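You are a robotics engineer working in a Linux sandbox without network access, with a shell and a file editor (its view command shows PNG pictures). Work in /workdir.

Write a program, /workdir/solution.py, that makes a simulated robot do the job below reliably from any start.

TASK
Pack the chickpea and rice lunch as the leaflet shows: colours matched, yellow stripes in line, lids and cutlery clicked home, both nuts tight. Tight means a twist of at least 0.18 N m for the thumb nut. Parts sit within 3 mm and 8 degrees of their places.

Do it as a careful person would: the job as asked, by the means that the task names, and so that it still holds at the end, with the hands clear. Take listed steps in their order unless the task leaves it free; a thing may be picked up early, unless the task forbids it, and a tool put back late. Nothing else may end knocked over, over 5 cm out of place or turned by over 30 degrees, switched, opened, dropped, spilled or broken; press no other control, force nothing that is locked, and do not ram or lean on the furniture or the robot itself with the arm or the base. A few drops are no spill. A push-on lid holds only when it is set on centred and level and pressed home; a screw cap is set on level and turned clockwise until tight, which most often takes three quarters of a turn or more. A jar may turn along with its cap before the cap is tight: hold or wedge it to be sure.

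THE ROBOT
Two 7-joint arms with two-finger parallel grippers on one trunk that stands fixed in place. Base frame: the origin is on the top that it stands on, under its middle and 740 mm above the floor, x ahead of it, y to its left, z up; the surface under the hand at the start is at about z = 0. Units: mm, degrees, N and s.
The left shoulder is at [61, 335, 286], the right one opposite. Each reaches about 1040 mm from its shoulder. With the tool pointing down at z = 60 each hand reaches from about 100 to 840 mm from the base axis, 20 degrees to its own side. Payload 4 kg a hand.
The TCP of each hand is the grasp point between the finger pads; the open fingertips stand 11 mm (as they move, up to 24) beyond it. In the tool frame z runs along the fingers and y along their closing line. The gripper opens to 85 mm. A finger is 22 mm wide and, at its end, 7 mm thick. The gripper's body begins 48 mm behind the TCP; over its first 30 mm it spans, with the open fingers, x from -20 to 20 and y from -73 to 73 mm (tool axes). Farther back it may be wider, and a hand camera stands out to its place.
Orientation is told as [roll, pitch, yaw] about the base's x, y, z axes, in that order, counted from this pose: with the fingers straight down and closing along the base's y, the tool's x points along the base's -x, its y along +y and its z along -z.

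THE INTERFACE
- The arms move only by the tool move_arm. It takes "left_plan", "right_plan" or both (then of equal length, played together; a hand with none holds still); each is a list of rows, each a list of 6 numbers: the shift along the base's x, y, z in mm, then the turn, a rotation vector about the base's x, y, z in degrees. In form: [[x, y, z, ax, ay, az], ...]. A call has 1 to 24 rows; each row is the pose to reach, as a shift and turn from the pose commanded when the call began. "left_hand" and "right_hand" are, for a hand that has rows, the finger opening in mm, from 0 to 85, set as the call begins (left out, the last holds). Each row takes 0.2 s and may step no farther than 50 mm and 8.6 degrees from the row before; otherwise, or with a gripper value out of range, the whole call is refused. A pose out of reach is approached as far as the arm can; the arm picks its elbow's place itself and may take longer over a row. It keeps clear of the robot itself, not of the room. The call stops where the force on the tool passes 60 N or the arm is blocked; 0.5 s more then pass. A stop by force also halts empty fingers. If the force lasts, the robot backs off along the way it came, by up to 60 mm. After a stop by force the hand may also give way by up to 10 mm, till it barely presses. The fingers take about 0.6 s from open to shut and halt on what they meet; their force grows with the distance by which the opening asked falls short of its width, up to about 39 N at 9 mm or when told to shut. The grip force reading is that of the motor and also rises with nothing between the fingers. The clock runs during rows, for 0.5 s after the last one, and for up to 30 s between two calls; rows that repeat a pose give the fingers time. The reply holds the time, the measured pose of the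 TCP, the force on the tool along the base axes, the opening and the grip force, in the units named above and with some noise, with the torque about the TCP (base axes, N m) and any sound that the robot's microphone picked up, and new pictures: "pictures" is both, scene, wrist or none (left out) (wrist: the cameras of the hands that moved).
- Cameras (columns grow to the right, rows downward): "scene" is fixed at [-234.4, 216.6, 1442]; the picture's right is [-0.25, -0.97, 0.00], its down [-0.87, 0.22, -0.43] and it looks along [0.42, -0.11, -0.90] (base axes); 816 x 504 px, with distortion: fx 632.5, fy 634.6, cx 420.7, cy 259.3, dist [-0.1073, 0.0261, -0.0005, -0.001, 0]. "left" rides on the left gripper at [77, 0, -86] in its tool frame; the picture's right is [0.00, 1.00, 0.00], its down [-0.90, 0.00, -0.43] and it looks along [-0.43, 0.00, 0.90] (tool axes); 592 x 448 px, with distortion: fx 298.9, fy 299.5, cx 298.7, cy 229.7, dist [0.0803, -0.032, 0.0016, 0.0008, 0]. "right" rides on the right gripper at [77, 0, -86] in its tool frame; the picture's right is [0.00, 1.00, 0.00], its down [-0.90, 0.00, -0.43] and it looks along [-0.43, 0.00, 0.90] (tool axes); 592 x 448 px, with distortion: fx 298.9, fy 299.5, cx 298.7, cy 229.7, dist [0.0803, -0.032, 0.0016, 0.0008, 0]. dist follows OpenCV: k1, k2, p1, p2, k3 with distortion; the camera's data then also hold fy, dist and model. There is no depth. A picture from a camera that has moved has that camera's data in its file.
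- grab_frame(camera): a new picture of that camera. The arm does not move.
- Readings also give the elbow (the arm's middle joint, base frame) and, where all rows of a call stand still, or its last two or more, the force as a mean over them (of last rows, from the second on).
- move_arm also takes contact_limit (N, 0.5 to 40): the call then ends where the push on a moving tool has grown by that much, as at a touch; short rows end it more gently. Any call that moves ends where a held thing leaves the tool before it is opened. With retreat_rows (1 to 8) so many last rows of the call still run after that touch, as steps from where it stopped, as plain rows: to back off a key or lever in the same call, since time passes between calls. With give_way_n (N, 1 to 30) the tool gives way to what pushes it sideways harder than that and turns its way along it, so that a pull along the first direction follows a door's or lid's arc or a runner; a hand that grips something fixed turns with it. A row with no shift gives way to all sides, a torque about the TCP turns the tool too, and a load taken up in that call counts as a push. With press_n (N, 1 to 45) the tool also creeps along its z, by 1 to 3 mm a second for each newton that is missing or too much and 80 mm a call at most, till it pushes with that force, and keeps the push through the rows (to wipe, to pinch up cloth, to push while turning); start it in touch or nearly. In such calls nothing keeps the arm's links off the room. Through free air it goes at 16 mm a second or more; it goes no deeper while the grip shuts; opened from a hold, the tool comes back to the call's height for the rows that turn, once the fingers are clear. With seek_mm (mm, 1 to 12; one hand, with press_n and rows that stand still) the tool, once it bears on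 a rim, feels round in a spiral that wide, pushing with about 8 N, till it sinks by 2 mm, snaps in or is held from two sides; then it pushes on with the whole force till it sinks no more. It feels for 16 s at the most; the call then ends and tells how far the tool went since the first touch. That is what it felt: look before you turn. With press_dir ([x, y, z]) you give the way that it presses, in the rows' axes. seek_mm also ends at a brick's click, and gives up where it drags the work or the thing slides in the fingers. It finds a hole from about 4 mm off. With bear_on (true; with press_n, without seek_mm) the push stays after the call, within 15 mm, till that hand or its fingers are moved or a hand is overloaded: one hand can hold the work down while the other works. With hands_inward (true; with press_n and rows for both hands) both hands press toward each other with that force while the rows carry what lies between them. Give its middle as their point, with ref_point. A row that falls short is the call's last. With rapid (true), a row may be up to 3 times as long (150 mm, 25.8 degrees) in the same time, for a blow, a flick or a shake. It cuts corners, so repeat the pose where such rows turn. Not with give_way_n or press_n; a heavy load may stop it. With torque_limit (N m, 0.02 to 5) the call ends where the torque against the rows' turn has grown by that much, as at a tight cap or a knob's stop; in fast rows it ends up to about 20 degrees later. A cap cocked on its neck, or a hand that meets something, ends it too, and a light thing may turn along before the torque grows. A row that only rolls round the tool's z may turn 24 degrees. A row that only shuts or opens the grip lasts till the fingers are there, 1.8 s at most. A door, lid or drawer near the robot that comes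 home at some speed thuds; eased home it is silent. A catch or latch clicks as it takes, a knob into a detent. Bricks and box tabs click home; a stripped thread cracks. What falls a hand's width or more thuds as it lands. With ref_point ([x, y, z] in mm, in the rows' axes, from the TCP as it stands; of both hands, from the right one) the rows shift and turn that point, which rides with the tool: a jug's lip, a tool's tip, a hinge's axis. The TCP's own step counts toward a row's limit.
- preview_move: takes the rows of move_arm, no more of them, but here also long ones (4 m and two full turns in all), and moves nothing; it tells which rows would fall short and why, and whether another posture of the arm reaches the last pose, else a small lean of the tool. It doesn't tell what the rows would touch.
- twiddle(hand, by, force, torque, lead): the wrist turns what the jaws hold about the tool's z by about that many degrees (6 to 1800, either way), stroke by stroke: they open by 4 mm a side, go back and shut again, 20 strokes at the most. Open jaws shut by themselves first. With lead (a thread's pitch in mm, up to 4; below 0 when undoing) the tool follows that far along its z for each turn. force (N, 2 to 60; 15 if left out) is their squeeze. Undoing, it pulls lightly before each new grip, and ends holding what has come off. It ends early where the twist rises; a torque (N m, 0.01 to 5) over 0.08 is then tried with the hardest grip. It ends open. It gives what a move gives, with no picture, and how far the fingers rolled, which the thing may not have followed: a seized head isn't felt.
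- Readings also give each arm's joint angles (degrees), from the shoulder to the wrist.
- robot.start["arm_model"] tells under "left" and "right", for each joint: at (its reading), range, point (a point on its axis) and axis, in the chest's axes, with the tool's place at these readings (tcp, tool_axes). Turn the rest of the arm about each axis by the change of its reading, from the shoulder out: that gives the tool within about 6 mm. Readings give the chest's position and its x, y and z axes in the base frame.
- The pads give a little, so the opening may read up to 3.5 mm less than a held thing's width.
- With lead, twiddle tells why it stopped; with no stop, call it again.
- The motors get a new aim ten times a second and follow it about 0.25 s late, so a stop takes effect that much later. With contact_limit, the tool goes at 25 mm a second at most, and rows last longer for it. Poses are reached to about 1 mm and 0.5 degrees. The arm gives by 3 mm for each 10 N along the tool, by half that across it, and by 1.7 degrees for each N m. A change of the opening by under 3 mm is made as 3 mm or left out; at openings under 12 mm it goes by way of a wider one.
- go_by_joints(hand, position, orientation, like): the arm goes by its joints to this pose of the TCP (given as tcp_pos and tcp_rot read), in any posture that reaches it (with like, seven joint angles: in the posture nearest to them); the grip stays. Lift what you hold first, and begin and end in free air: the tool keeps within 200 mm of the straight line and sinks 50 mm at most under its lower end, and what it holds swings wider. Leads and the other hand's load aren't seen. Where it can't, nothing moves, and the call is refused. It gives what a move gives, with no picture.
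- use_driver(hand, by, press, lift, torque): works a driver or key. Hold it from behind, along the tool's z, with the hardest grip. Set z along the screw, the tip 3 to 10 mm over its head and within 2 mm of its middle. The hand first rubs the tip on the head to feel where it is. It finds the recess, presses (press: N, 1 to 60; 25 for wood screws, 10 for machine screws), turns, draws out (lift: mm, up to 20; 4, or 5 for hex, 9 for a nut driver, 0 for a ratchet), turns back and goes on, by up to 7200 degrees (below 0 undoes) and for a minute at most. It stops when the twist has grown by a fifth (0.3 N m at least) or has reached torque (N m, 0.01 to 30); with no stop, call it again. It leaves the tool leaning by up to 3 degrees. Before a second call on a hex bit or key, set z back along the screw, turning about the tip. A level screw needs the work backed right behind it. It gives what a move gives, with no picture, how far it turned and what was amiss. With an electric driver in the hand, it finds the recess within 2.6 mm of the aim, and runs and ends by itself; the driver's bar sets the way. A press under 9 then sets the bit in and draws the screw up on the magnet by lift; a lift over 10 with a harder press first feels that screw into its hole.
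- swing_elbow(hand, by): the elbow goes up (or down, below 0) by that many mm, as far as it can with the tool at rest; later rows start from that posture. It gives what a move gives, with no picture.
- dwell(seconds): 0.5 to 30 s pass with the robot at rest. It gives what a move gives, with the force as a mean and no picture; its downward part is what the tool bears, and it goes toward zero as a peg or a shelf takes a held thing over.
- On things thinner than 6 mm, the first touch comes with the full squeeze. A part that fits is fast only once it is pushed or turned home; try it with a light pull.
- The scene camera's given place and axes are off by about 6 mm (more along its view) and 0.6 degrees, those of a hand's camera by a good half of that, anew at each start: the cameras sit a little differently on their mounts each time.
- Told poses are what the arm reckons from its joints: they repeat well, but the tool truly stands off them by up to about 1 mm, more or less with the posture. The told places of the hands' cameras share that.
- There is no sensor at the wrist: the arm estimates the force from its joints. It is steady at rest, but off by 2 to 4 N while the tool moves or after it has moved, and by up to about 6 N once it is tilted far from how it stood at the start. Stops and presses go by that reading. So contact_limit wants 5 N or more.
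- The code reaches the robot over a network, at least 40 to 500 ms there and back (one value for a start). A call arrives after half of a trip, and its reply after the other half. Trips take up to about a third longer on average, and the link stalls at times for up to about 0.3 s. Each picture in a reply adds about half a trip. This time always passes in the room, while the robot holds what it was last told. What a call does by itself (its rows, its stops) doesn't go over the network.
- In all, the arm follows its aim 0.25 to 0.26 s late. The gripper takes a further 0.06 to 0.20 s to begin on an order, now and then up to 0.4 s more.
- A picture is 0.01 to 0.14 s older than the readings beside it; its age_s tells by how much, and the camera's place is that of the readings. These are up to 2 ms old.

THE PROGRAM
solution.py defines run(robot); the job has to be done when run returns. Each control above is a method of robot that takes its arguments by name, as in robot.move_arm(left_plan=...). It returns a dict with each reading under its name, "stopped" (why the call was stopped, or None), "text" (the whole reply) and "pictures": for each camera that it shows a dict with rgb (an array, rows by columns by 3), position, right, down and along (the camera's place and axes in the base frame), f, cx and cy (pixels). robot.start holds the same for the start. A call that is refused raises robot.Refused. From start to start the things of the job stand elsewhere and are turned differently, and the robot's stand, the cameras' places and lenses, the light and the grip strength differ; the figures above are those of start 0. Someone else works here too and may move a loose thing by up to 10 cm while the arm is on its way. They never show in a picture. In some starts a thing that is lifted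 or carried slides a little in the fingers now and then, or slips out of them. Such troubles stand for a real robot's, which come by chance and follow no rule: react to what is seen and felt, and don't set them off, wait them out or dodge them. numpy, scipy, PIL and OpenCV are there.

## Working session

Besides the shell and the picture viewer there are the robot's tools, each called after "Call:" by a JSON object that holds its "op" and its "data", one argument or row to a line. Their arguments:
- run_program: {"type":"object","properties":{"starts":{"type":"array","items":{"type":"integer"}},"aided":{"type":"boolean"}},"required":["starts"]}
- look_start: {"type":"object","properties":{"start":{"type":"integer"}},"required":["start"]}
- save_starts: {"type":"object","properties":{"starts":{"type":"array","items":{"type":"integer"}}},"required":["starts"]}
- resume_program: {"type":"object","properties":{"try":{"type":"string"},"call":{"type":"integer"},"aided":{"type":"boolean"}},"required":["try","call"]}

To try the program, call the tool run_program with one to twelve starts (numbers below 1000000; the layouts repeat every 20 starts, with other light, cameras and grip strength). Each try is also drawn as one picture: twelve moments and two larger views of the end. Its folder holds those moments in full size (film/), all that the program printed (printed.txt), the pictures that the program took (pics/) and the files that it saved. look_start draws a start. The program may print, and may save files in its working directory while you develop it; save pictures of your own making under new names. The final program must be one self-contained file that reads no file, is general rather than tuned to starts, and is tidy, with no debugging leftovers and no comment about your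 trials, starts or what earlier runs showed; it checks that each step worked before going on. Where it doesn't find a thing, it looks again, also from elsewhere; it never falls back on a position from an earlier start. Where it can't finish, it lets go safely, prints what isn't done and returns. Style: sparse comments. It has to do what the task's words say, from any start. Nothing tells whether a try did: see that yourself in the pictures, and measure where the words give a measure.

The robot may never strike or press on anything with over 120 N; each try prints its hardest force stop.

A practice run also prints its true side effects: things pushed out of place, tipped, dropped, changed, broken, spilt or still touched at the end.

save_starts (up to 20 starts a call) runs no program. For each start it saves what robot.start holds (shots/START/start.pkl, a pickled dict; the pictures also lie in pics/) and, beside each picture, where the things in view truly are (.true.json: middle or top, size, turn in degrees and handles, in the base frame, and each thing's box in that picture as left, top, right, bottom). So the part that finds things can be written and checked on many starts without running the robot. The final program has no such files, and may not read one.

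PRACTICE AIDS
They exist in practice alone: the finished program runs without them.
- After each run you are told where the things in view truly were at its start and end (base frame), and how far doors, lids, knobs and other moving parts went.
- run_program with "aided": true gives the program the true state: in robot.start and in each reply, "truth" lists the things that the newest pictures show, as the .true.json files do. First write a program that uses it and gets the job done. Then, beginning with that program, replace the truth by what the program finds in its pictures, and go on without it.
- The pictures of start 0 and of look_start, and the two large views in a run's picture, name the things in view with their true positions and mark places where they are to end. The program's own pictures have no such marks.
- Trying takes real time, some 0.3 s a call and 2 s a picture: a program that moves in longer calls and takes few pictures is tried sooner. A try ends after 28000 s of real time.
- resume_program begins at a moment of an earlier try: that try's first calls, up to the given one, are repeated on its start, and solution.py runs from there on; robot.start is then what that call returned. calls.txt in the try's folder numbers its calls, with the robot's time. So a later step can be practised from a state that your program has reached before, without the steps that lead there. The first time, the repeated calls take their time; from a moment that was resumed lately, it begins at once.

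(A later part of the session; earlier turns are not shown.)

View /workdir/v/a.png

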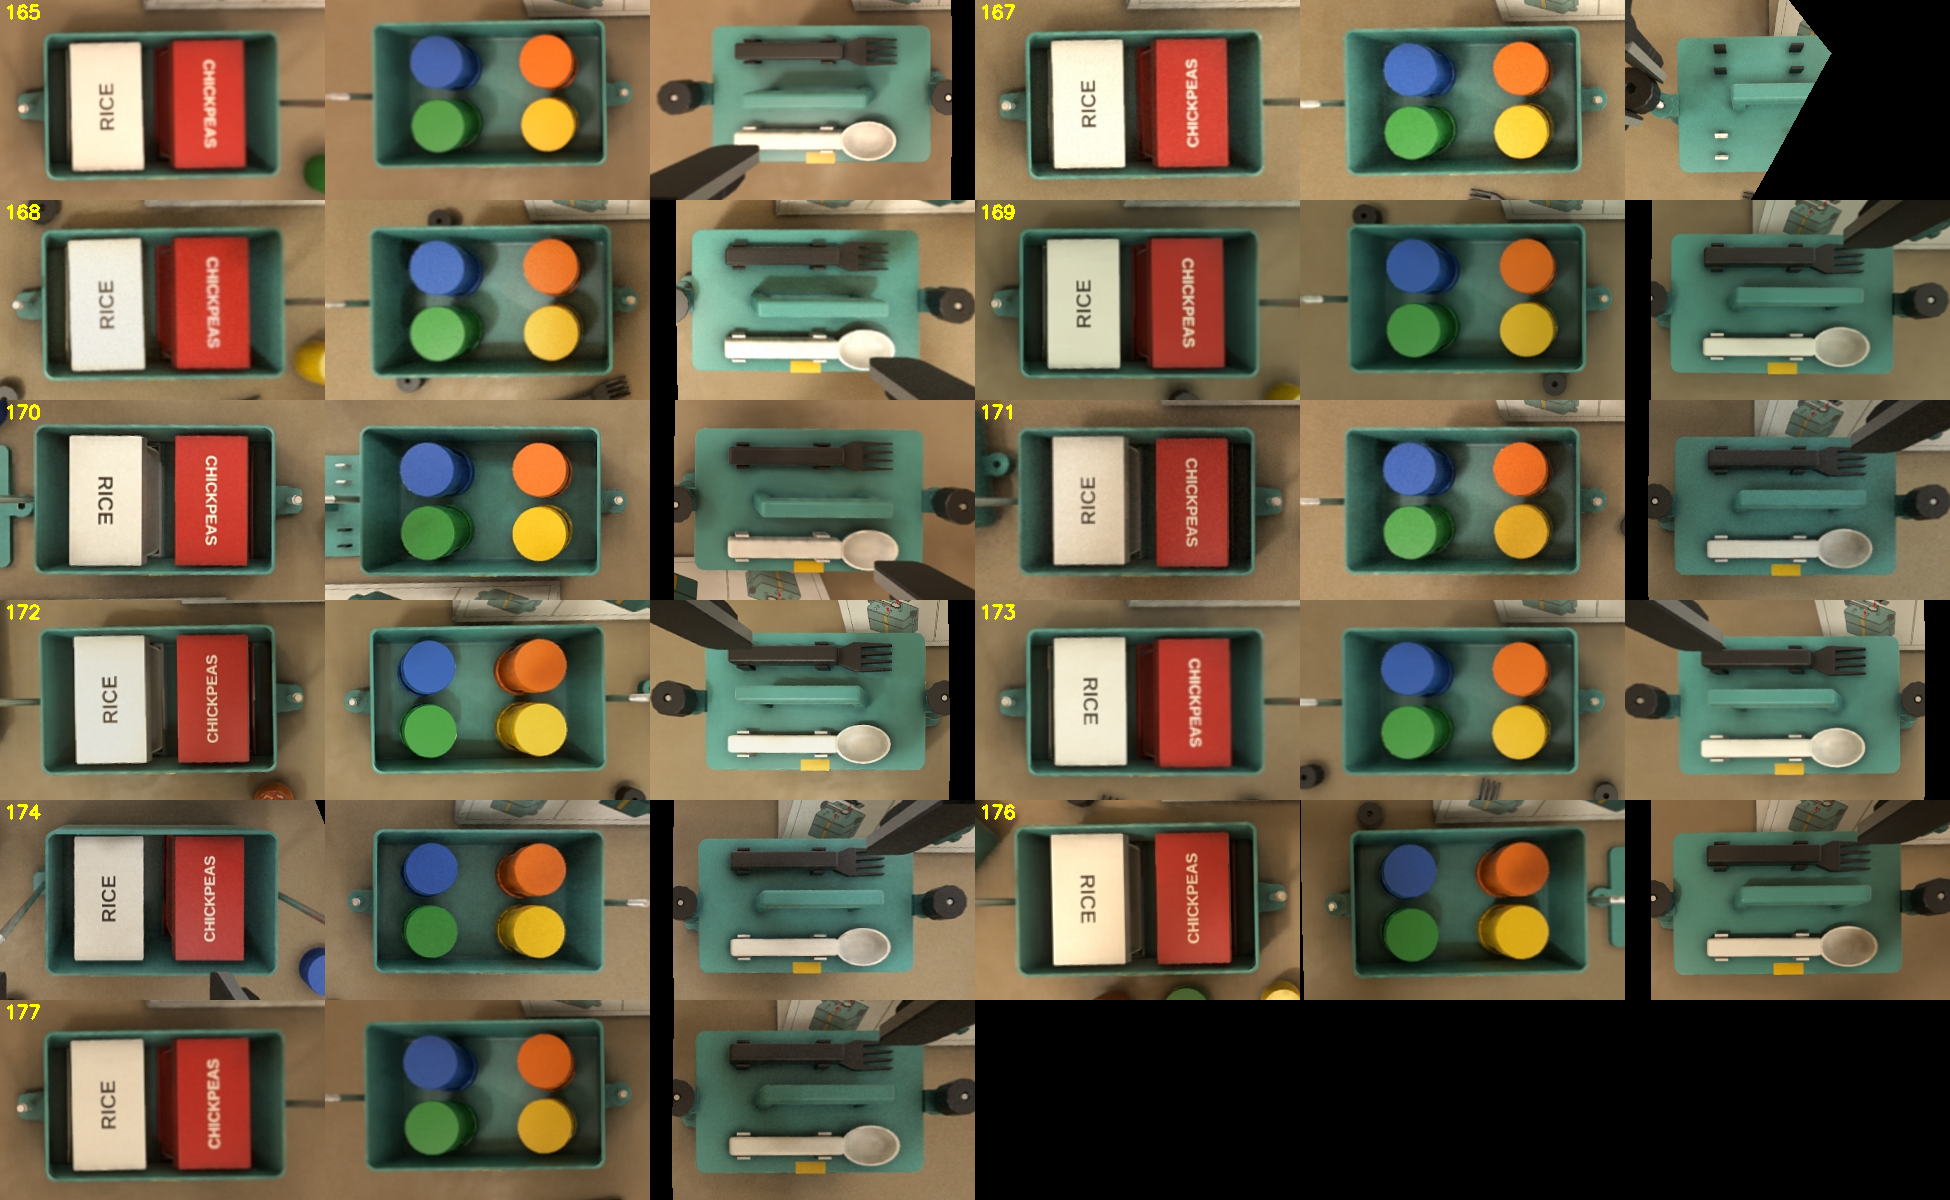

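```bash
cd /workdir && cat runs/049_start175/calls.txt | head -30; ls -la --time-style=full-iso runs/049_start175 runs/049_start175/pics | tail -50; head -70 runs/049_start174/calls.txt | tail -30; sed -n '/^def take_stock/,/^def /p' solution.py
```

```text
1 1.0 s move_arm
2 7.6 s go_by_joints
3 13.6 s move_arm
4 15.6 s move_arm
5 16.6 s move_arm
6 19.6 s go_by_joints
7 25.4 s move_arm
8 27.3 s move_arm
9 27.8 s preview_move
10 33.5 s move_arm
11 35.8 s move_arm
12 36.5 s preview_move
13 39.7 s move_arm
14 40.4 s preview_move
15 43.6 s move_arm
16 44.3 s preview_move
17 47.2 s move_arm
18 47.9 s preview_move
19 51.0 s move_arm
20 51.7 s preview_move
21 57.5 s move_arm
22 59.4 s move_arm
23 59.9 s preview_move
24 65.6 s move_arm
25 68.0 s move_arm
26 68.7 s preview_move
27 71.9 s move_arm
28 72.5 s preview_move
29 75.5 s move_arm
30 76.2 s preview_move
drwxr-xr-x   2 agent agent    4096 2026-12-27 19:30:49.760120168 +0000 pics
-rw-r--r--   1 agent agent       0 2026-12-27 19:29:25.713534093 +0000 printed.txt
-rw-r--r--   1 agent agent   95935 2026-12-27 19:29:25.307851433 +0000 solution.py

runs/049_start175/pics:
total 7668
drwxr-xr-x 2 agent agent   4096 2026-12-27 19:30:49.760120168 +0000 .
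drwxr-xr-x 4 agent agent   4096 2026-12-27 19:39:50.242668151 +0000 ..
-rw-r--r-- 1 agent agent    265 1970-01-01 00:00:00.000000000 +0000 000_left.json
-rw-r--r-- 1 agent agent 361189 1970-01-01 00:00:00.000000000 +0000 000_left.png
-rw-r--r-- 1 agent agent    269 1970-01-01 00:00:00.000000000 +0000 000_right.json
-rw-r--r-- 1 agent agent 361886 1970-01-01 00:00:00.000000000 +0000 000_right.png
-rw-r--r-- 1 agent agent    272 1970-01-01 00:00:00.000000000 +0000 000_scene.json
-rw-r--r-- 1 agent agent 575732 1970-01-01 00:00:00.000000000 +0000 000_scene.png
-rw-r--r-- 1 agent agent    271 1970-01-01 00:00:00.000000000 +0000 016_left.json
-rw-r--r-- 1 agent agent 324781 1970-01-01 00:00:00.000000000 +0000 016_left.png
-rw-r--r-- 1 agent agent    272 1970-01-01 00:00:00.000000000 +0000 018_left.json
-rw-r--r-- 1 agent agent 331592 1970-01-01 00:00:00.000000000 +0000 018_left.png
-rw-r--r-- 1 agent agent    267 1970-01-01 00:00:00.000000000 +0000 021_left.json
-rw-r--r-- 1 agent agent 339436 1970-01-01 00:00:00.000000000 +0000 021_left.png
-rw-r--r-- 1 agent agent    268 1970-01-01 00:00:00.000000000 +0000 023_left.json
-rw-r--r-- 1 agent agent 348376 1970-01-01 00:00:00.000000000 +0000 023_left.png
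-rw-r--r-- 1 agent agent    271 1970-01-01 00:00:00.000000000 +0000 026_left.json
-rw-r--r-- 1 agent agent 331308 1970-01-01 00:00:00.000000000 +0000 026_left.png
-rw-r--r-- 1 agent agent    271 1970-01-01 00:00:00.000000000 +0000 034_right.json
-rw-r--r-- 1 agent agent 351504 1970-01-01 00:00:00.000000000 +0000 034_right.png
-rw-r--r-- 1 agent agent    272 1970-01-01 00:00:00.000000000 +0000 036_right.json
-rw-r--r-- 1 agent agent 380390 1970-01-01 00:00:00.000000000 +0000 036_right.png
-rw-r--r-- 1 agent agent    271 1970-01-01 00:00:00.000000000 +0000 039_right.json
-rw-r--r-- 1 agent agent 378613 1970-01-01 00:00:00.000000000 +0000 039_right.png
-rw-r--r-- 1 agent agent    269 1970-01-01 00:00:00.000000000 +0000 041_right.json
-rw-r--r-- 1 agent agent 363527 1970-01-01 00:00:00.000000000 +0000 041_right.png
-rw-r--r-- 1 agent agent    276 1970-01-01 00:00:00.000000000 +0000 050_left.json
-rw-r--r-- 1 agent agent 327998 1970-01-01 00:00:00.000000000 +0000 050_left.png
-rw-r--r-- 1 agent agent    274 1970-01-01 00:00:00.000000000 +0000 052_left.json
-rw-r--r-- 1 agent agent 349538 1970-01-01 00:00:00.000000000 +0000 052_left.png
-rw-r--r-- 1 agent agent    274 1970-01-01 00:00:00.000000000 +0000 055_left.json
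-rw-r--r-- 1 agent agent 346934 1970-01-01 00:00:00.000000000 +0000 055_left.png
-rw-r--r-- 1 agent agent    272 1970-01-01 00:00:00.000000000 +0000 057_left.json
-rw-r--r-- 1 agent agent 357865 1970-01-01 00:00:00.000000000 +0000 057_left.png
-rw-r--r-- 1 agent agent    274 1970-01-01 00:00:00.000000000 +0000 060_left.json
-rw-r--r-- 1 agent agent 363083 1970-01-01 00:00:00.000000000 +0000 060_left.png
-rw-r--r-- 1 agent agent    276 1970-01-01 00:00:00.000000000 +0000 067_right.json
-rw-r--r-- 1 agent agent 362132 1970-01-01 00:00:00.000000000 +0000 067_right.png
-rw-r--r-- 1 agent agent    277 1970-01-01 00:00:00.000000000 +0000 069_right.json
-rw-r--r-- 1 agent agent 394171 1970-01-01 00:00:00.000000000 +0000 069_right.png
-rw-r--r-- 1 agent agent    276 1970-01-01 00:00:00.000000000 +0000 071_right.json
-rw-r--r-- 1 agent agent 397054 1970-01-01 00:00:00.000000000 +0000 071_right.png
-rw-r--r-- 1 agent agent    276 1970-01-01 00:00:00.000000000 +0000 074_right.json
-rw-r--r-- 1 agent agent 370970 1970-01-01 00:00:00.000000000 +0000 074_right.png
41 88.3 s move_arm
42 88.7 s preview_move
43 91.5 s move_arm
44 91.7 s preview_move
45 94.5 s move_arm
46 94.7 s preview_move
47 100.2 s move_arm
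48 100.3 s preview_move
49 105.9 s move_arm
50 107.1 s move_arm
51 107.3 s preview_move
52 110.2 s move_arm
53 110.3 s preview_move
54 113.0 s move_arm
55 113.2 s preview_move
56 115.8 s move_arm
57 130.8 s preview_move
58 135.6 s move_arm
59 135.8 s preview_move
60 140.3 s move_arm
61 140.4 s preview_move
62 144.9 s move_arm
63 145.1 s preview_move
64 149.5 s move_arm
65 150.2 s preview_move
66 155.7 s move_arm
67 155.8 s preview_move
68 161.3 s move_arm
69 162.9 s move_arm
70 163.1 s preview_move
```

```bash
cd /workdir && grep -n "take_stock\|class Chart\|def survey\|Chart(" solution.py; sed -n '/def take_stock/,/^    def [a-z_]*(self/p' solution.py | head -90; sed -n '/^class Chart/,/^class \|^def /p' solution.py | head -170; cat t52.py | head -60
```

```text
598:class Chart:
757:        self.chart = Chart([])
1272:    def survey(self):
1280:    def take_stock(self):
1287:        self.ground = Ground(Chart(views))
1291:            self.gather(Chart(views))
1296:        self.gather(Chart(views))
1349:        chart = Chart(views)
1413:                       for _, guess in Chart(views).candidates(stack, np.zeros_like(self.ground.beyond))]
1876:        self.take_stock()
    def take_stock(self):
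        for hand in self.hands[::-1]:
            hand.unwind()
            hand.follow(hand.route(hand.park, lambda pose: self.passes(hand, pose)), 85)
        views = self.survey()
        for hand in self.hands:
            hand.mat = balance([view for view in views if view.mount is hand.mount])
        self.ground = Ground(Chart(views))
        self.fixtures += self.ground.backdrop
        while any(p.pose is None for p in self.parts) and self.surveys < 3:
            views += self.survey()
            self.gather(Chart(views))
        for hand, part in ((self.hands[1], self.cover), (self.hands[0], self.deep)):
            if not any(self.calibrate(hand, part) for _ in range(3)):
                raise Trouble(f'the {hand.side} camera gave no clear views of the {part.name}')
        self.review(views, [p for p in self.standing() if p not in (self.deep, self.cover)])
        self.gather(Chart(views))

    def gather(self, chart, far=False):
class Chart:
    """A top-down map, drawn from several views."""

    def __init__(self, views, bounds=TABLE):
        self.views, self.corner = views, np.array(bounds[::2])
        self.x, self.y = np.meshgrid(np.arange(*bounds[:2], CELL), np.arange(*bounds[2:], CELL), indexing='ij')
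        self.layers = {}

    def layer(self, z):
        """For each view, the cells' pixels at this height and how much they count."""
        if z not in self.layers:
            self.layers = dict(list(self.layers.items())[-1:])
            points = np.stack([self.x, self.y, np.full_like(self.x, z)], -1)
            self.layers[z] = []
            for view in self.views:
                uv = view.project(points).astype(np.float32)
                sight = view.pose[:3, 3] - points
                steep = sight[..., 2] / np.linalg.norm(sight, axis=-1)
                self.layers[z].append((uv, (view.clear(uv) * steep ** 4).astype(np.float16)))
        return self.layers[z]

    def map(self, colours, levels):
        """Where the views show one of the colours at all these heights."""
        total, weights = np.zeros(self.x.shape, np.float32), np.full(self.x.shape, 1e-3, np.float32)
        for view, *layers in zip(self.views, *(self.layer(z) for z in levels)):
            image = np.minimum(sum(view.mask(c) for c in colours), 1)
            weight = np.min([np.float32(weight) for _, weight in layers], 0)
            total += weight * np.min([view.sample(uv, image) for uv, _ in layers], 0)
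            weights += weight
        return total / weights

    def cells(self, points):
        index = np.round((np.asarray(points)[..., :2] - self.corner) / CELL).astype(int)
        return tuple(np.moveaxis(np.clip(index, 0, np.array(self.x.shape) - 1), -1, 0))

    def footprint(self, part, pose, grow=0.0):
        image = np.zeros(self.x.shape, np.uint8)
        hull = cv2.convexHull(np.stack(self.cells(apply(pose, part.skin))[::-1], 1).astype(np.int32))
        cv2.fillConvexPoly(image, hull, 1)
        if grow:
            cv2.polylines(image, [hull], True, 1, int(2 * grow / CELL))
        return image > 0

    def candidates(self, part, taken, level=MAT, count=4):
        """Poses on this level where the map looks most like the part."""
        levels = [level + part.height - 4] + [level + 3] * (part.height > 20 and part.looks != ('grain',))
        image = self.map(part.looks, levels) * ~taken
        half = int(part.radius / CELL) + 7
        yaws = np.arange(0, 180 if part.colour == 'teal' else max(part.period, 1), 600 / max(part.radius, 60))
        scores = []
        for yaw in yaws:
            shape = np.zeros((2 * half + 1, 2 * half + 1), np.uint8)
            for solid in part.solids:
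                corners = apply(turn(z=yaw), solid.skin(3))[:, 1::-1] / CELL + half
                cv2.fillConvexPoly(shape, cv2.convexHull(np.round(16 * corners).astype(np.int32)), 1, shift=4)
            band = cv2.dilate(shape, cv2.getStructuringElement(cv2.MORPH_ELLIPSE, (9, 9))) - shape
            scores.append(cv2.filter2D(image, -1, shape / shape.sum() - band / band.sum(), borderType=cv2.BORDER_CONSTANT))
        scores = np.array(scores)
        best, found = scores.max(0), []
        while len(found) < count and best.max() > 0.15:
            cell = np.unravel_index(best.argmax(), best.shape)
            pose = shift(self.x[cell], self.y[cell], level) @ turn(z=yaws[scores[:, cell[0], cell[1]].argmax()])
            found.append((best[cell], pose))
            best[np.hypot(self.x - pose[0, 3], self.y - pose[1, 3]) < max(0.8 * part.radius, 25)] = 0
        return found


def fit(part, views, guess, spread, stages, obstacles=()):
from synth import *
import synth
ROOM={'counter':block(-400,107,645,1200,0,255),'sheet':block(-400,76,700,1000,0,515),'carton':block(310,620,-1200,-675,0,295)}
def real(st):
    V,M=surveyviews(st); G=Ground(Chart(V))
    return G,[pose if tilt_of(pose)>5 else levelled(pose,MAT if pose[2,3]>1 else 0) for n,pose in pickle.load(open(f'v/found{st}.pkl','rb'))]
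def run1(st):
    if st<20: synth.layout=lambda seed,X=None: real(seed)
    else: synth.layout=L0
    t0=time.time(); J=Dry(st)
    try: J.survey() ; J.pack(); J.travel(J.busy,J.busy.park); ok='ok'
    except Trouble as t: ok='FAIL '+str(t)
    low={k:(999,None) for k in ROOM}; rows=0
    for side,path in J.paths:
        P=paced(path); rows+=len(P)
        for p in P:
            if abs(p[1,3])>380:
                sk=apply(p,hand_skin(85)[::3])
                for k,s in ROOM.items(): low[k]=min(low[k],(round(s.clearance(np.eye(4),sk).min()),tuple(np.round(p[:3,3]).astype(int).tolist())),key=lambda a:a[0])
    L=[l for k,l in enumerate(J.log) if l not in J.log[:k]]
    return f"{st} {ok} rows {rows} {low} {'; '.join(L)[:200]} {time.time()-t0:.0f}s"
L0=synth.layout
if __name__=='__main__':
    for r in Pool(2).imap(run1,list(map(int,sys.argv[1:]))): print(r,flush=True)
```

View /workdir/runs/049_start167/film.png

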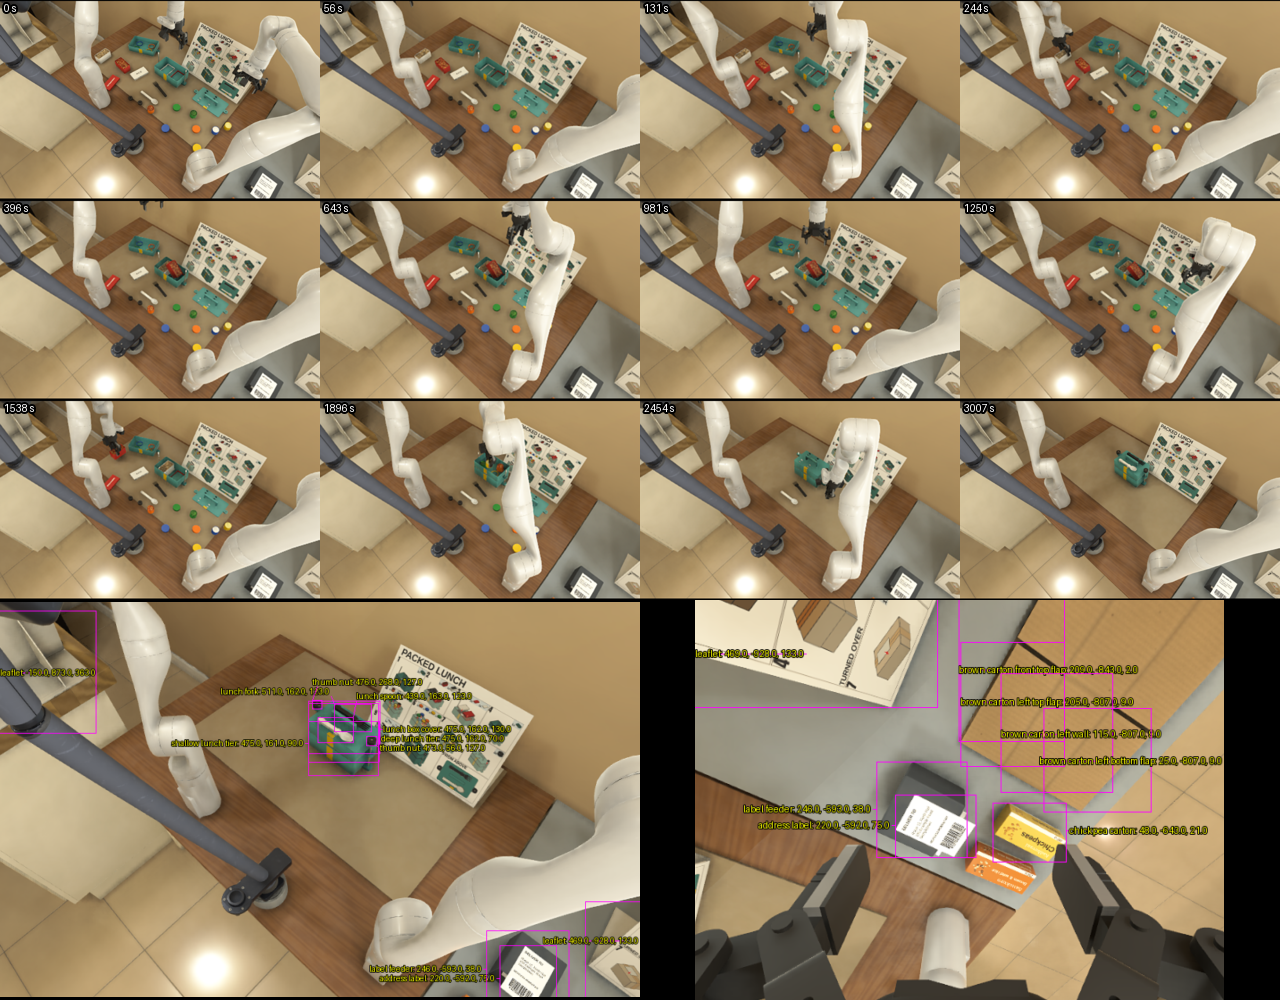

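```bash
cd /workdir && sed -n 1262,1345p solution.py; grep -n "def surveyviews" -A22 *.py | head -60; sed -n '/^class View/,/^class Chart/p' solution.py | head -150
```

```text
        """Views of a spot from several rolls of the hand and heights."""
        bearing = hand.polar(levelled(pose) @ DOWN)[1]
        return [self.travel(hand, self.viewpoint(hand, tool(*pose[:2, 3], 0, bearing + roll), height), 85, look=True)
                for roll, height in stations]

    def nearest(self, pose):
        """The hand that looks at the spot most easily."""
        return min(self.hands,
                   key=lambda h: abs(np.hypot(*(pose[:2, 3] - h.shoulder[:2])) - 440) + 120 * (h is not self.busy))

    def survey(self):
        """Views of the whole table, each time from other places."""
        dx, dy, swing = ((0, 0, 0), (-45, 60, 30), (30, -60, -30))[self.surveys % 3]
        self.surveys += 1
        stations = [(hand, hand.polar(tool(x + dx, y + dy, 330, (90 + swing) * hand.sign)))
                    for hand in self.hands for x, y in SURVEY[hand.side]]
        return [self.travel(hand, hand.from_polar(polar), 85, look=True) for hand, polar in stations]

    def take_stock(self):
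        for hand in self.hands[::-1]:
            hand.unwind()
            hand.follow(hand.route(hand.park, lambda pose: self.passes(hand, pose)), 85)
        views = self.survey()
        for hand in self.hands:
            hand.mat = balance([view for view in views if view.mount is hand.mount])
        self.ground = Ground(Chart(views))
        self.fixtures += self.ground.backdrop
        while any(p.pose is None for p in self.parts) and self.surveys < 3:
            views += self.survey()
            self.gather(Chart(views))
        for hand, part in ((self.hands[1], self.cover), (self.hands[0], self.deep)):
            if not any(self.calibrate(hand, part) for _ in range(3)):
                raise Trouble(f'the {hand.side} camera gave no clear views of the {part.name}')
        self.review(views, [p for p in self.standing() if p not in (self.deep, self.cover)])
        self.gather(Chart(views))

    def gather(self, chart, far=False):
        """Searches for the missing parts on the table, the big ones first."""
        for group in (self.parts[:3], self.parts[3:], self.parts):
            search(chart, [p for p in group if p.pose is None], self.standing(), far | self.ground.beyond)

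    def review(self, views, parts):
        """Measures those of the parts that the views show, and forgets those that are gone."""
        for part in parts:
            obstacles = self.obstacles(part, part.pose)
            best = best_views(views, part, part.pose, obstacles)
            if shown(best[0], part, part.pose, obstacles) > 0.7:
                pose, support = fit(part, best, part.pose, FLAT if part.colour == 'teal' else FREE, (3, 1.5), obstacles)
                part.pose = pose
                if support < 0.3:
                    part.lose(pose)

    def calibrate(self, hand, part):
        """Finds how the camera truly sits on the hand, from views of a part all round."""
        if part.pose is None:
            self.locate(part)
        views = self.look_round(hand, part.pose, ((320, 196), (230, 136), (140, 196), (50, 136)))
        guess, obstacles = levelled(part.pose, MAT), self.obstacles(part, part.pose)

        def pose(x):
            hand.mount[:] = x[6:]
            return guess @ twist(x[:3], x[3:6])

        x, support, _ = align(lambda x: [Sighting(v, part, pose(x), obstacles) for v in views],
                              lambda x: [inv(inv(pose(x)) @ v.pose) for v in views],
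                              (8, 8, 0.01, 0.02, 0.02, 3, 4, 4, 4, 0.5, 0.5, 0.5), (8, 5, 3, 1.5, 1, 1))
        part.pose = pose(x)
        if support < 0.5:
            hand.mount[:] = 0
            part.lose(guess)
        return support >= 0.5

    def locate(self, part):
        """Looks for a part round the place where it was last, then in and on the box, then all over the table."""
        views = []
        self.searches.append(part)
        if part.last is not None and self.searches.count(part) % 3:
            views = self.look_round(self.nearest(part.last), part.last, ((110, 270), (250, 270)))
            self.pick_out(part, views, 280)
        if part.pose is None:
            self.pick_out(part, views + self.survey(), np.inf)
        self.vain_searches = (self.vain_searches + 1) * (part.pose is None)
        if part.pose is None:
            raise Trouble(f'the {part.name} is nowhere to be seen')
lib.py:34:def surveyviews(st):
lib.py-35-    if os.path.exists(f'/workdir/runs/006_start{st}'):
lib.py-36-        M={'left':np.zeros(6),'right':np.zeros(6)}; V=[]
lib.py-37-        for s,p,tcp,gap in pickle.load(open(f'/workdir/runs/006_start{st}/survey.pkl','rb')):
lib.py-38-            v=View(p,tcp,gap,M[s],(.18,.32,4.8)); v.side=s; V.append(v)
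lib.py-39-        return V,M
lib.py-40-    V,M=oldviews(load(f'004_start{st}')); return [v for v in V if v.tag=='survey'],M
lib.py-41-TN={'deep lunch tier':'deep','shallow lunch tier':'shallow','lunch box cover':'cover','rice tub':'white tub','chickpea tub':'red tub','rice tub lid':'white lid','chickpea tub lid':'red lid','cilantro pot':'green pot','lemon pot':'yellow pot','yogurt pot':'blue pot','chili pot':'orange pot','lunch spoon':'spoon','lunch fork':'fork','thumb nut':'nut',**{f'{c} pot cap':f'{c} cap' for c in RINGS}}
lib.py-42-def truth(st):
lib.py-43-    T={}
lib.py-44-    for f in glob.glob(f'/workdir/shots/{st%20}/pics/*.true.json'):
lib.py-45-        for t in json.load(open(f))['things']: T[TN.get(t['name'],t['name'])]=t
lib.py-46-    return T
lib.py-47-def runviews(run):
lib.py-48-    out=[]
lib.py-49-    for d in pickle.load(open(f'/workdir/runs/{run}/views.pkl','rb')):
lib.py-50-        v=View(dict(d['pic'],rgb=cv2.imdecode(d['pic']['rgb'],1)),d['tcp'],d['gap'],d['mount'],d['mat']); v.d=d; v.side=d['side']; out.append(v)
lib.py-51-    return out
lib.py-52-def state_of(v):
lib.py-53-    K=kit(); packed=[]
lib.py-54-    for p,l in zip(K,v.d.get('lies') or []): p.lay(l)
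lib.py-55-    for p,(n,pose,pk) in zip(K,v.d['parts']):
lib.py-56-        p.pose=pose
class View:
    """A picture of a hand's camera. The mount is the hand's own array, so calibration reaches earlier views."""

    def __init__(self, picture, tcp, gap, mount, mat):
        self.rgb = np.asarray(picture['rgb'], np.float32)
        self.focal = np.array([picture['f'], picture.get('fy', picture['f'])])
        self.centre = np.array([picture['cx'], picture['cy']])
        self.dist = np.asarray(picture.get('dist', np.zeros(5)), float)
        axes = np.stack([picture['right'], picture['down'], picture['along']], 1)
        self.tool = shift(*tcp)
        self.tool[:3, :3] = Rotation.from_matrix(axes @ CAMERA[:3, :3].T).as_matrix()
        self.gap, self.mount = int(round(gap)), mount
        self.mat = self.mat_tone(mat)
        self.masks, self.load = {}, []

    def mat_tone(self, usual):
        tone = tones(cv2.resize(self.rgb[:int(0.58 * len(self.rgb))], None, fx=0.2, fy=0.2,
                                interpolation=cv2.INTER_AREA)).reshape(-1, 3)
        found = np.array(usual, float)
        for width in (0.05, 0.04, 0.04):
            near = np.hypot(*(tone[:, :2] - found[:2]).T) < width
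            if near.mean() < 0.08:
                return np.array(usual, float)
            found = np.r_[np.median(tone[near, :2], 0), np.percentile(tone[near, 2], 60)]
        return found

    @property
    def pose(self):
        return self.tool @ CAMERA @ twist(self.mount[:3], self.mount[3:])

    def pixels(self, q):
        """Pixels of points given in the camera's frame."""
        depth = np.maximum(q[..., 2], 1.0)
        x, y = np.clip(q[..., 0] / depth, -1.5, 1.5), np.clip(q[..., 1] / depth, -1.5, 1.5)
        k1, k2, p1, p2, k3 = self.dist
        r = x * x + y * y
        gain = 1 + r * (k1 + r * (k2 + r * k3))
        return np.stack([x * gain + 2 * p1 * x * y + p2 * (r + 2 * x * x),
                         y * gain + 2 * p2 * x * y + p1 * (r + 2 * y * y)], -1) * self.focal + self.centre

    def project(self, points):
        return self.pixels(apply(inv(self.pose), points))

    def within(self, uv, border=3):
        size = np.array(self.rgb.shape[1::-1])
        return ((uv > border) & (uv < size - 1 - border)).all(-1)

    def sample(self, uv, image=None):
        uv = np.asarray(uv, np.float32)
        flat = uv.reshape(-1, uv.shape[-2], 2)
        image = self.rgb if image is None else image
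        out = cv2.remap(image, flat[..., 0], flat[..., 1], cv2.INTER_LINEAR, borderMode=cv2.BORDER_REPLICATE)
        return out.reshape(uv.shape[:-1] + image.shape[2:])

    def mask(self, colour):
        """An image of how much each pixel looks like the colour, or is clear of the hand."""
        if colour not in self.masks:
            if colour == 'clear':
                image = np.ones(self.rgb.shape[:2], np.float32)
                for solid in fingers(self.gap):
                    hull = cv2.convexHull(np.round(self.project(apply(self.tool, solid.skin()))).astype(np.int32))
                    cv2.fillConvexPoly(image, hull, 0)
                image = cv2.erode(image, np.ones((17, 17)))
            elif colour == 'grain':
                tone = tones(self.rgb) - self.mat
                down, across = np.gradient(cv2.GaussianBlur(tone[..., 2], (0, 0), 1))
                a, b, c = (cv2.GaussianBlur(k, (0, 0), 2.5) for k in (down * down, down * across, across * across))
                speckle = np.sqrt(np.maximum((a + c) / 2 - np.hypot((a - c) / 2, b), 0))
                off = np.linalg.norm((cv2.blur(tone, (5, 5)) - (0.04, 0.07, -0.05)) * (1, 1, 0.4), axis=-1)
                image = ramp(speckle - np.median(speckle), 0.006, 0.016) * ramp(off, 0.2, 0.12)
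            else:
                image = likeness(tones(cv2.GaussianBlur(self.rgb, (0, 0), 0.7)) - self.mat, colour)
            self.masks[colour] = np.uint8(255 * image + 0.5)
        return self.masks[colour] / np.float32(255)

    def clear(self, uv):
        return self.within(uv) * self.sample(uv, self.mask('clear'))

    def hidden(self, points, obstacles, grow=1.0):
        """Which points the hand, its load or the obstacles, pairs of a solid and its pose, hide."""
        eye = self.pose[:3, 3]
        rays = points - eye
        length = np.linalg.norm(rays, axis=1)
        out = np.zeros(len(points), bool)
        for solid, pose, margin in ([(s, self.tool, grow) for s in fingers(self.gap)]
                                    + [(s, p, 0.3) for s, p in [*obstacles, *self.load] if not s.hole]):
            to = apply(pose, solid.middle) - eye
            along = np.clip(rays @ to / length, 0, length)
            near = ~out & (to @ to - 2 * along * (rays @ to) / length + along ** 2 < (solid.radius + margin + 1) ** 2)
            if near.any():
                out[near] = solid.hides(pose, points[near], eye, margin)
        return out


def balance(views):
    """Sets one camera's views to the mat's tone, the commonest in the middle of the table, and returns it."""
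    middle = np.array([(x, y, MAT) for x in range(280, 560, 15) for y in range(-100, 500, 15)], float)
    spots = [(view, view.project(middle)[None]) for view in views]
    tone = np.vstack([tones(view.sample(uv, cv2.blur(view.rgb, (5, 5))))[view.clear(uv) > 0.5] for view, uv in spots])
    near = np.linalg.norm(tone[:, None, :2] - tone[:, :2], axis=-1) < 0.03
    usual = np.median(tone[near[near.sum(1).argmax()]], 0)
    for view in views:
        view.mat = view.mat_tone(usual)
    return np.median([view.mat for view in views], 0)


class Sighting:
    """The edges of a part that one view should show, and the edges that its picture does show near them."""

    def __init__(self, view, part, pose, obstacles=(), grow=1.0):
        self.view = view
        eye = apply(inv(pose), view.pose[:3, 3])
        found = []
        for solid in part.solids:
            if solid.colour:
                points, tangents, outward, kinds = solid.edges(eye)
                world = apply(pose, points)
                keep = view.within(view.project(world))
                if keep.any():
                    others = [(s, pose) for s in part.solids if s is not solid and not (solid.hole and s.at is solid.at)]
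                    keep[keep] = ~view.hidden(world[keep], others + list(obstacles), grow)
                found.append([f[keep] for f in (points, tangents, outward, kinds, np.full(len(keep), solid.colour, 'U6'))])
        self.points, self.tangents, self.outward, self.kinds, self.colours = (np.concatenate(f) for f in zip(*found))
        self.expected = len(self.points)
        self.foods = [c for c in part.looks if c not in (part.colour, 'grain')]

    def search(self, placed, reach):
        """Lists the likely edges across each model edge; placed takes the part into the camera's frame."""
        view = self.view
        self.start = view.pixels(apply(placed, self.points))
        along = view.pixels(apply(placed, self.points + 0.1 * self.tangents)) - self.start
        along /= np.linalg.norm(along, axis=1, keepdims=True) + 1e-12
        out = view.pixels(apply(placed, self.points + 0.1 * self.outward)) - self.start
        self.normals = np.c_[along[:, 1], -along[:, 0]]
        self.normals *= np.where((self.normals * out).sum(1) < 0, -1, 1)[:, None]
        steps = np.arange(-reach - 2, reach + 2.1, 0.5)
        line = self.start[:, None] + steps[None, :, None] * self.normals[:, None]
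        colour = sum(view.sample(line + k * along[:, None]) for k in (-1.2, 0, 1.2)) / 3
        tone = tones(colour) - view.mat
        food = np.max([np.zeros(tone.shape[:2])] + [likeness(tone, name) for name in self.foods], 0)
        like = food.copy()
        for name in set(self.colours):
            rows = self.colours == name
            like[rows] = np.maximum(like[rows], likeness(tone[rows], name))
        linear = (colour / 255) ** GAMMA
        slope = (linear[:, 5:-3] - linear[:, 3:-5]) + 0.5 * (linear[:, 6:-2] - linear[:, 2:-6])
        scale = np.maximum(linear[:, 6:-2], linear[:, 2:-6]).mean(-1) + 0.02
        rate = np.linalg.norm(slope, axis=-1)
        inside = np.maximum(like[:, :-8], like[:, 2:-6])
        outside = like[:, 8:]
```

```bash
cd /workdir && cat runs/049_start175/pics/016_left.json; echo; sed -n '/^class Ground/,/^def [a-z]/p' solution.py | head -70; sed -n '/^def search/,/^def [a-z]/p' solution.py | head -50; sed -n 740,775p solution.py; grep -n "TABLE\|^CELL" solution.py | head
```

```text
{"position": [330.9, 502.8, 415.7], "right": [-1.0, -0.0028, 0.001], "down": [-0.0021, 0.9017, 0.4324], "along": [-0.0021, 0.4324, -0.9017], "f": 298.9, "cx": 298.7, "cy": 229.7, "fy": 299.5, "dist": [0.0803, -0.032, 0.0016, 0.0008, 0], "model": "radial", "age_s": 0.047}
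class Ground:
    """The mat, the bare table up to its edge and the leaflet with the wall behind it, as the first survey shows them."""

    def __init__(self, chart):
        self.chart = Chart([])
        self.bare = cv2.medianBlur(chart.map(('wood',), (MAT,)), 5) > 0.6
        self.backdrop, self.beyond = [], np.zeros(chart.x.shape, bool)
        paper = cv2.morphologyEx(np.uint8(chart.map(('paper',), (MAT,)) > 0.4), cv2.MORPH_CLOSE, np.ones((5, 5)))
        count, labels, stats, _ = cv2.connectedComponentsWithStats(paper)
        widest = 1 + stats[1:, cv2.CC_STAT_WIDTH].argmax() if count > 1 else 0
        if widest and stats[widest, cv2.CC_STAT_WIDTH] * CELL > 250:
            sheet = labels == widest
            foot = np.percentile(np.where(sheet, chart.x, np.inf).min(0)[sheet.any(0)], 30)
            edge = chart.y[sheet & (np.abs(chart.x - foot - 6) < 7)]
            left, right = edge.max(), min(edge.min(), edge.max() - 420)
            profile = [(foot, 0), (foot + 200, 0), (foot + 200, 290), (foot + 90, 290)]
            self.backdrop = [(Solid(profile, -left, -right, at=turn(x=90)), np.eye(4)),
                             (block(0, 300, -1200, 1200, 0, 900), shift(foot + 192))]
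            self.beyond = (chart.x > foot) & (chart.y < left + 0.5 * (chart.x - foot))
        gap = (chart.y < -400) & (self.bare.mean(0) < 0.03)
        self.beyond |= chart.y <= chart.y[gap].max(initial=-np.inf)
        patches = cv2.morphologyEx(np.uint8(chart.map(('mat',), (MAT,)) > 0.4), cv2.MORPH_OPEN, np.ones((9, 9)))
        _, labels, stats, _ = cv2.connectedComponentsWithStats(patches)
        for k in np.argsort(stats[1:, cv2.CC_STAT_AREA])[-1:]:
            patches = cv2.fillConvexPoly(0 * patches, cv2.convexHull(cv2.findNonZero(np.uint8(labels == k + 1))), 1)
        self.mat = (patches > 0) & ~self.bare & ~self.beyond

    def level(self, points):
        return np.where(self.bare[self.chart.cells(points)], 0, MAT)


# ---------------------------------------------------------------- the arms

DOWN = np.diag([-1.0, 1, -1, 1])
UPPER_ARM, FOREARM, WRIST = 421.0, 314.0, 310.0
# The wrist's limits: from its own shoulder, from the other arm, to the rear, and ahead of the shoulder in passing.
NEAR, FAR, APART, REAR, AHEAD = 260.0, 712.0, 178.0, 0.0, 480.0
SHOULDERS = [(Solid(oval(104), 0, 345), shift(60, y)) for y in (332, -332)]


class Trouble(Exception):
    """A step did not go as planned."""


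class Blocked(Trouble):
    """An arm met something on its way."""


def tool(x, y, z, yaw, pitch=0.0):
def search(chart, wanted, known, taken, levels=(MAT,)):
    """Gives poses to those wanted parts that the chart's views show on these levels; the surest go first."""
    obstacles = [(s, p.pose) for p in known for s in p.solids[:1]]
    taken = taken.copy()
    for part in known:
        taken |= chart.footprint(part, part.pose) & (MAT in levels)
    offers = [(*offer, part) for part in wanted
              for lie in (np.eye(4), *(() if part.last is None else LIES.get(part.kind, ())))
              for offer in spot(chart, copy.copy(part).lay(lie), obstacles, taken, levels)]
    for _, model, pose, part in sorted(offers, key=lambda offer: -offer[0]):
        shape = chart.footprint(model, pose)
        if part.pose is None and taken[shape].mean() < 0.3:
            part.lay(model.lie).pose = pose
            taken |= shape


class Ground:
    """The mat, the bare table up to its edge and the leaflet with the wall behind it, as the first survey shows them."""

    def __init__(self, chart):
        self.chart = Chart([])
        self.bare = cv2.medianBlur(chart.map(('wood',), (MAT,)), 5) > 0.6
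        self.backdrop, self.beyond = [], np.zeros(chart.x.shape, bool)
        paper = cv2.morphologyEx(np.uint8(chart.map(('paper',), (MAT,)) > 0.4), cv2.MORPH_CLOSE, np.ones((5, 5)))
        count, labels, stats, _ = cv2.connectedComponentsWithStats(paper)
        widest = 1 + stats[1:, cv2.CC_STAT_WIDTH].argmax() if count > 1 else 0
        if widest and stats[widest, cv2.CC_STAT_WIDTH] * CELL > 250:
            sheet = labels == widest
            foot = np.percentile(np.where(sheet, chart.x, np.inf).min(0)[sheet.any(0)], 30)
            edge = chart.y[sheet & (np.abs(chart.x - foot - 6) < 7)]
            left, right = edge.max(), min(edge.min(), edge.max() - 420)
            profile = [(foot, 0), (foot + 200, 0), (foot + 200, 290), (foot + 90, 290)]
            self.backdrop = [(Solid(profile, -left, -right, at=turn(x=90)), np.eye(4)),
                             (block(0, 300, -1200, 1200, 0, 900), shift(foot + 192))]
            self.beyond = (chart.x > foot) & (chart.y < left + 0.5 * (chart.x - foot))
        gap = (chart.y < -400) & (self.bare.mean(0) < 0.03)
        self.beyond |= chart.y <= chart.y[gap].max(initial=-np.inf)
        patches = cv2.morphologyEx(np.uint8(chart.map(('mat',), (MAT,)) > 0.4), cv2.MORPH_OPEN, np.ones((9, 9)))
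        _, labels, stats, _ = cv2.connectedComponentsWithStats(patches)
        for k in np.argsort(stats[1:, cv2.CC_STAT_AREA])[-1:]:
            patches = cv2.fillConvexPoly(0 * patches, cv2.convexHull(cv2.findNonZero(np.uint8(labels == k + 1))), 1)
        self.mat = (patches > 0) & ~self.bare & ~self.beyond

    def level(self, points):
        return np.where(self.bare[self.chart.cells(points)], 0, MAT)


# ---------------------------------------------------------------- the arms

DOWN = np.diag([-1.0, 1, -1, 1])
    taken = taken.copy()
    for part in known:
        taken |= chart.footprint(part, part.pose) & (MAT in levels)
    offers = [(*offer, part) for part in wanted
              for lie in (np.eye(4), *(() if part.last is None else LIES.get(part.kind, ())))
              for offer in spot(chart, copy.copy(part).lay(lie), obstacles, taken, levels)]
    for _, model, pose, part in sorted(offers, key=lambda offer: -offer[0]):
        shape = chart.footprint(model, pose)
        if part.pose is None and taken[shape].mean() < 0.3:
            part.lay(model.lie).pose = pose
            taken |= shape


class Ground:
    """The mat, the bare table up to its edge and the leaflet with the wall behind it, as the first survey shows them."""

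    def __init__(self, chart):
        self.chart = Chart([])
        self.bare = cv2.medianBlur(chart.map(('wood',), (MAT,)), 5) > 0.6
        self.backdrop, self.beyond = [], np.zeros(chart.x.shape, bool)
        paper = cv2.morphologyEx(np.uint8(chart.map(('paper',), (MAT,)) > 0.4), cv2.MORPH_CLOSE, np.ones((5, 5)))
        count, labels, stats, _ = cv2.connectedComponentsWithStats(paper)
        widest = 1 + stats[1:, cv2.CC_STAT_WIDTH].argmax() if count > 1 else 0
        if widest and stats[widest, cv2.CC_STAT_WIDTH] * CELL > 250:
            sheet = labels == widest
            foot = np.percentile(np.where(sheet, chart.x, np.inf).min(0)[sheet.any(0)], 30)
            edge = chart.y[sheet & (np.abs(chart.x - foot - 6) < 7)]
            left, right = edge.max(), min(edge.min(), edge.max() - 420)
            profile = [(foot, 0), (foot + 200, 0), (foot + 200, 290), (foot + 90, 290)]
            self.backdrop = [(Solid(profile, -left, -right, at=turn(x=90)), np.eye(4)),
                             (block(0, 300, -1200, 1200, 0, 900), shift(foot + 192))]
            self.beyond = (chart.x > foot) & (chart.y < left + 0.5 * (chart.x - foot))
        gap = (chart.y < -400) & (self.bare.mean(0) < 0.03)
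        self.beyond |= chart.y <= chart.y[gap].max(initial=-np.inf)
        patches = cv2.morphologyEx(np.uint8(chart.map(('mat',), (MAT,)) > 0.4), cv2.MORPH_OPEN, np.ones((9, 9)))
        _, labels, stats, _ = cv2.connectedComponentsWithStats(patches)
592:CELL = 2.0
593:TABLE = (20.0, 720.0, -560.0, 820.0)
601:    def __init__(self, views, bounds=TABLE):
1203:        off_table = (points[:, 1] < TABLE[2]) | (points[:, 1] > TABLE[3])
```

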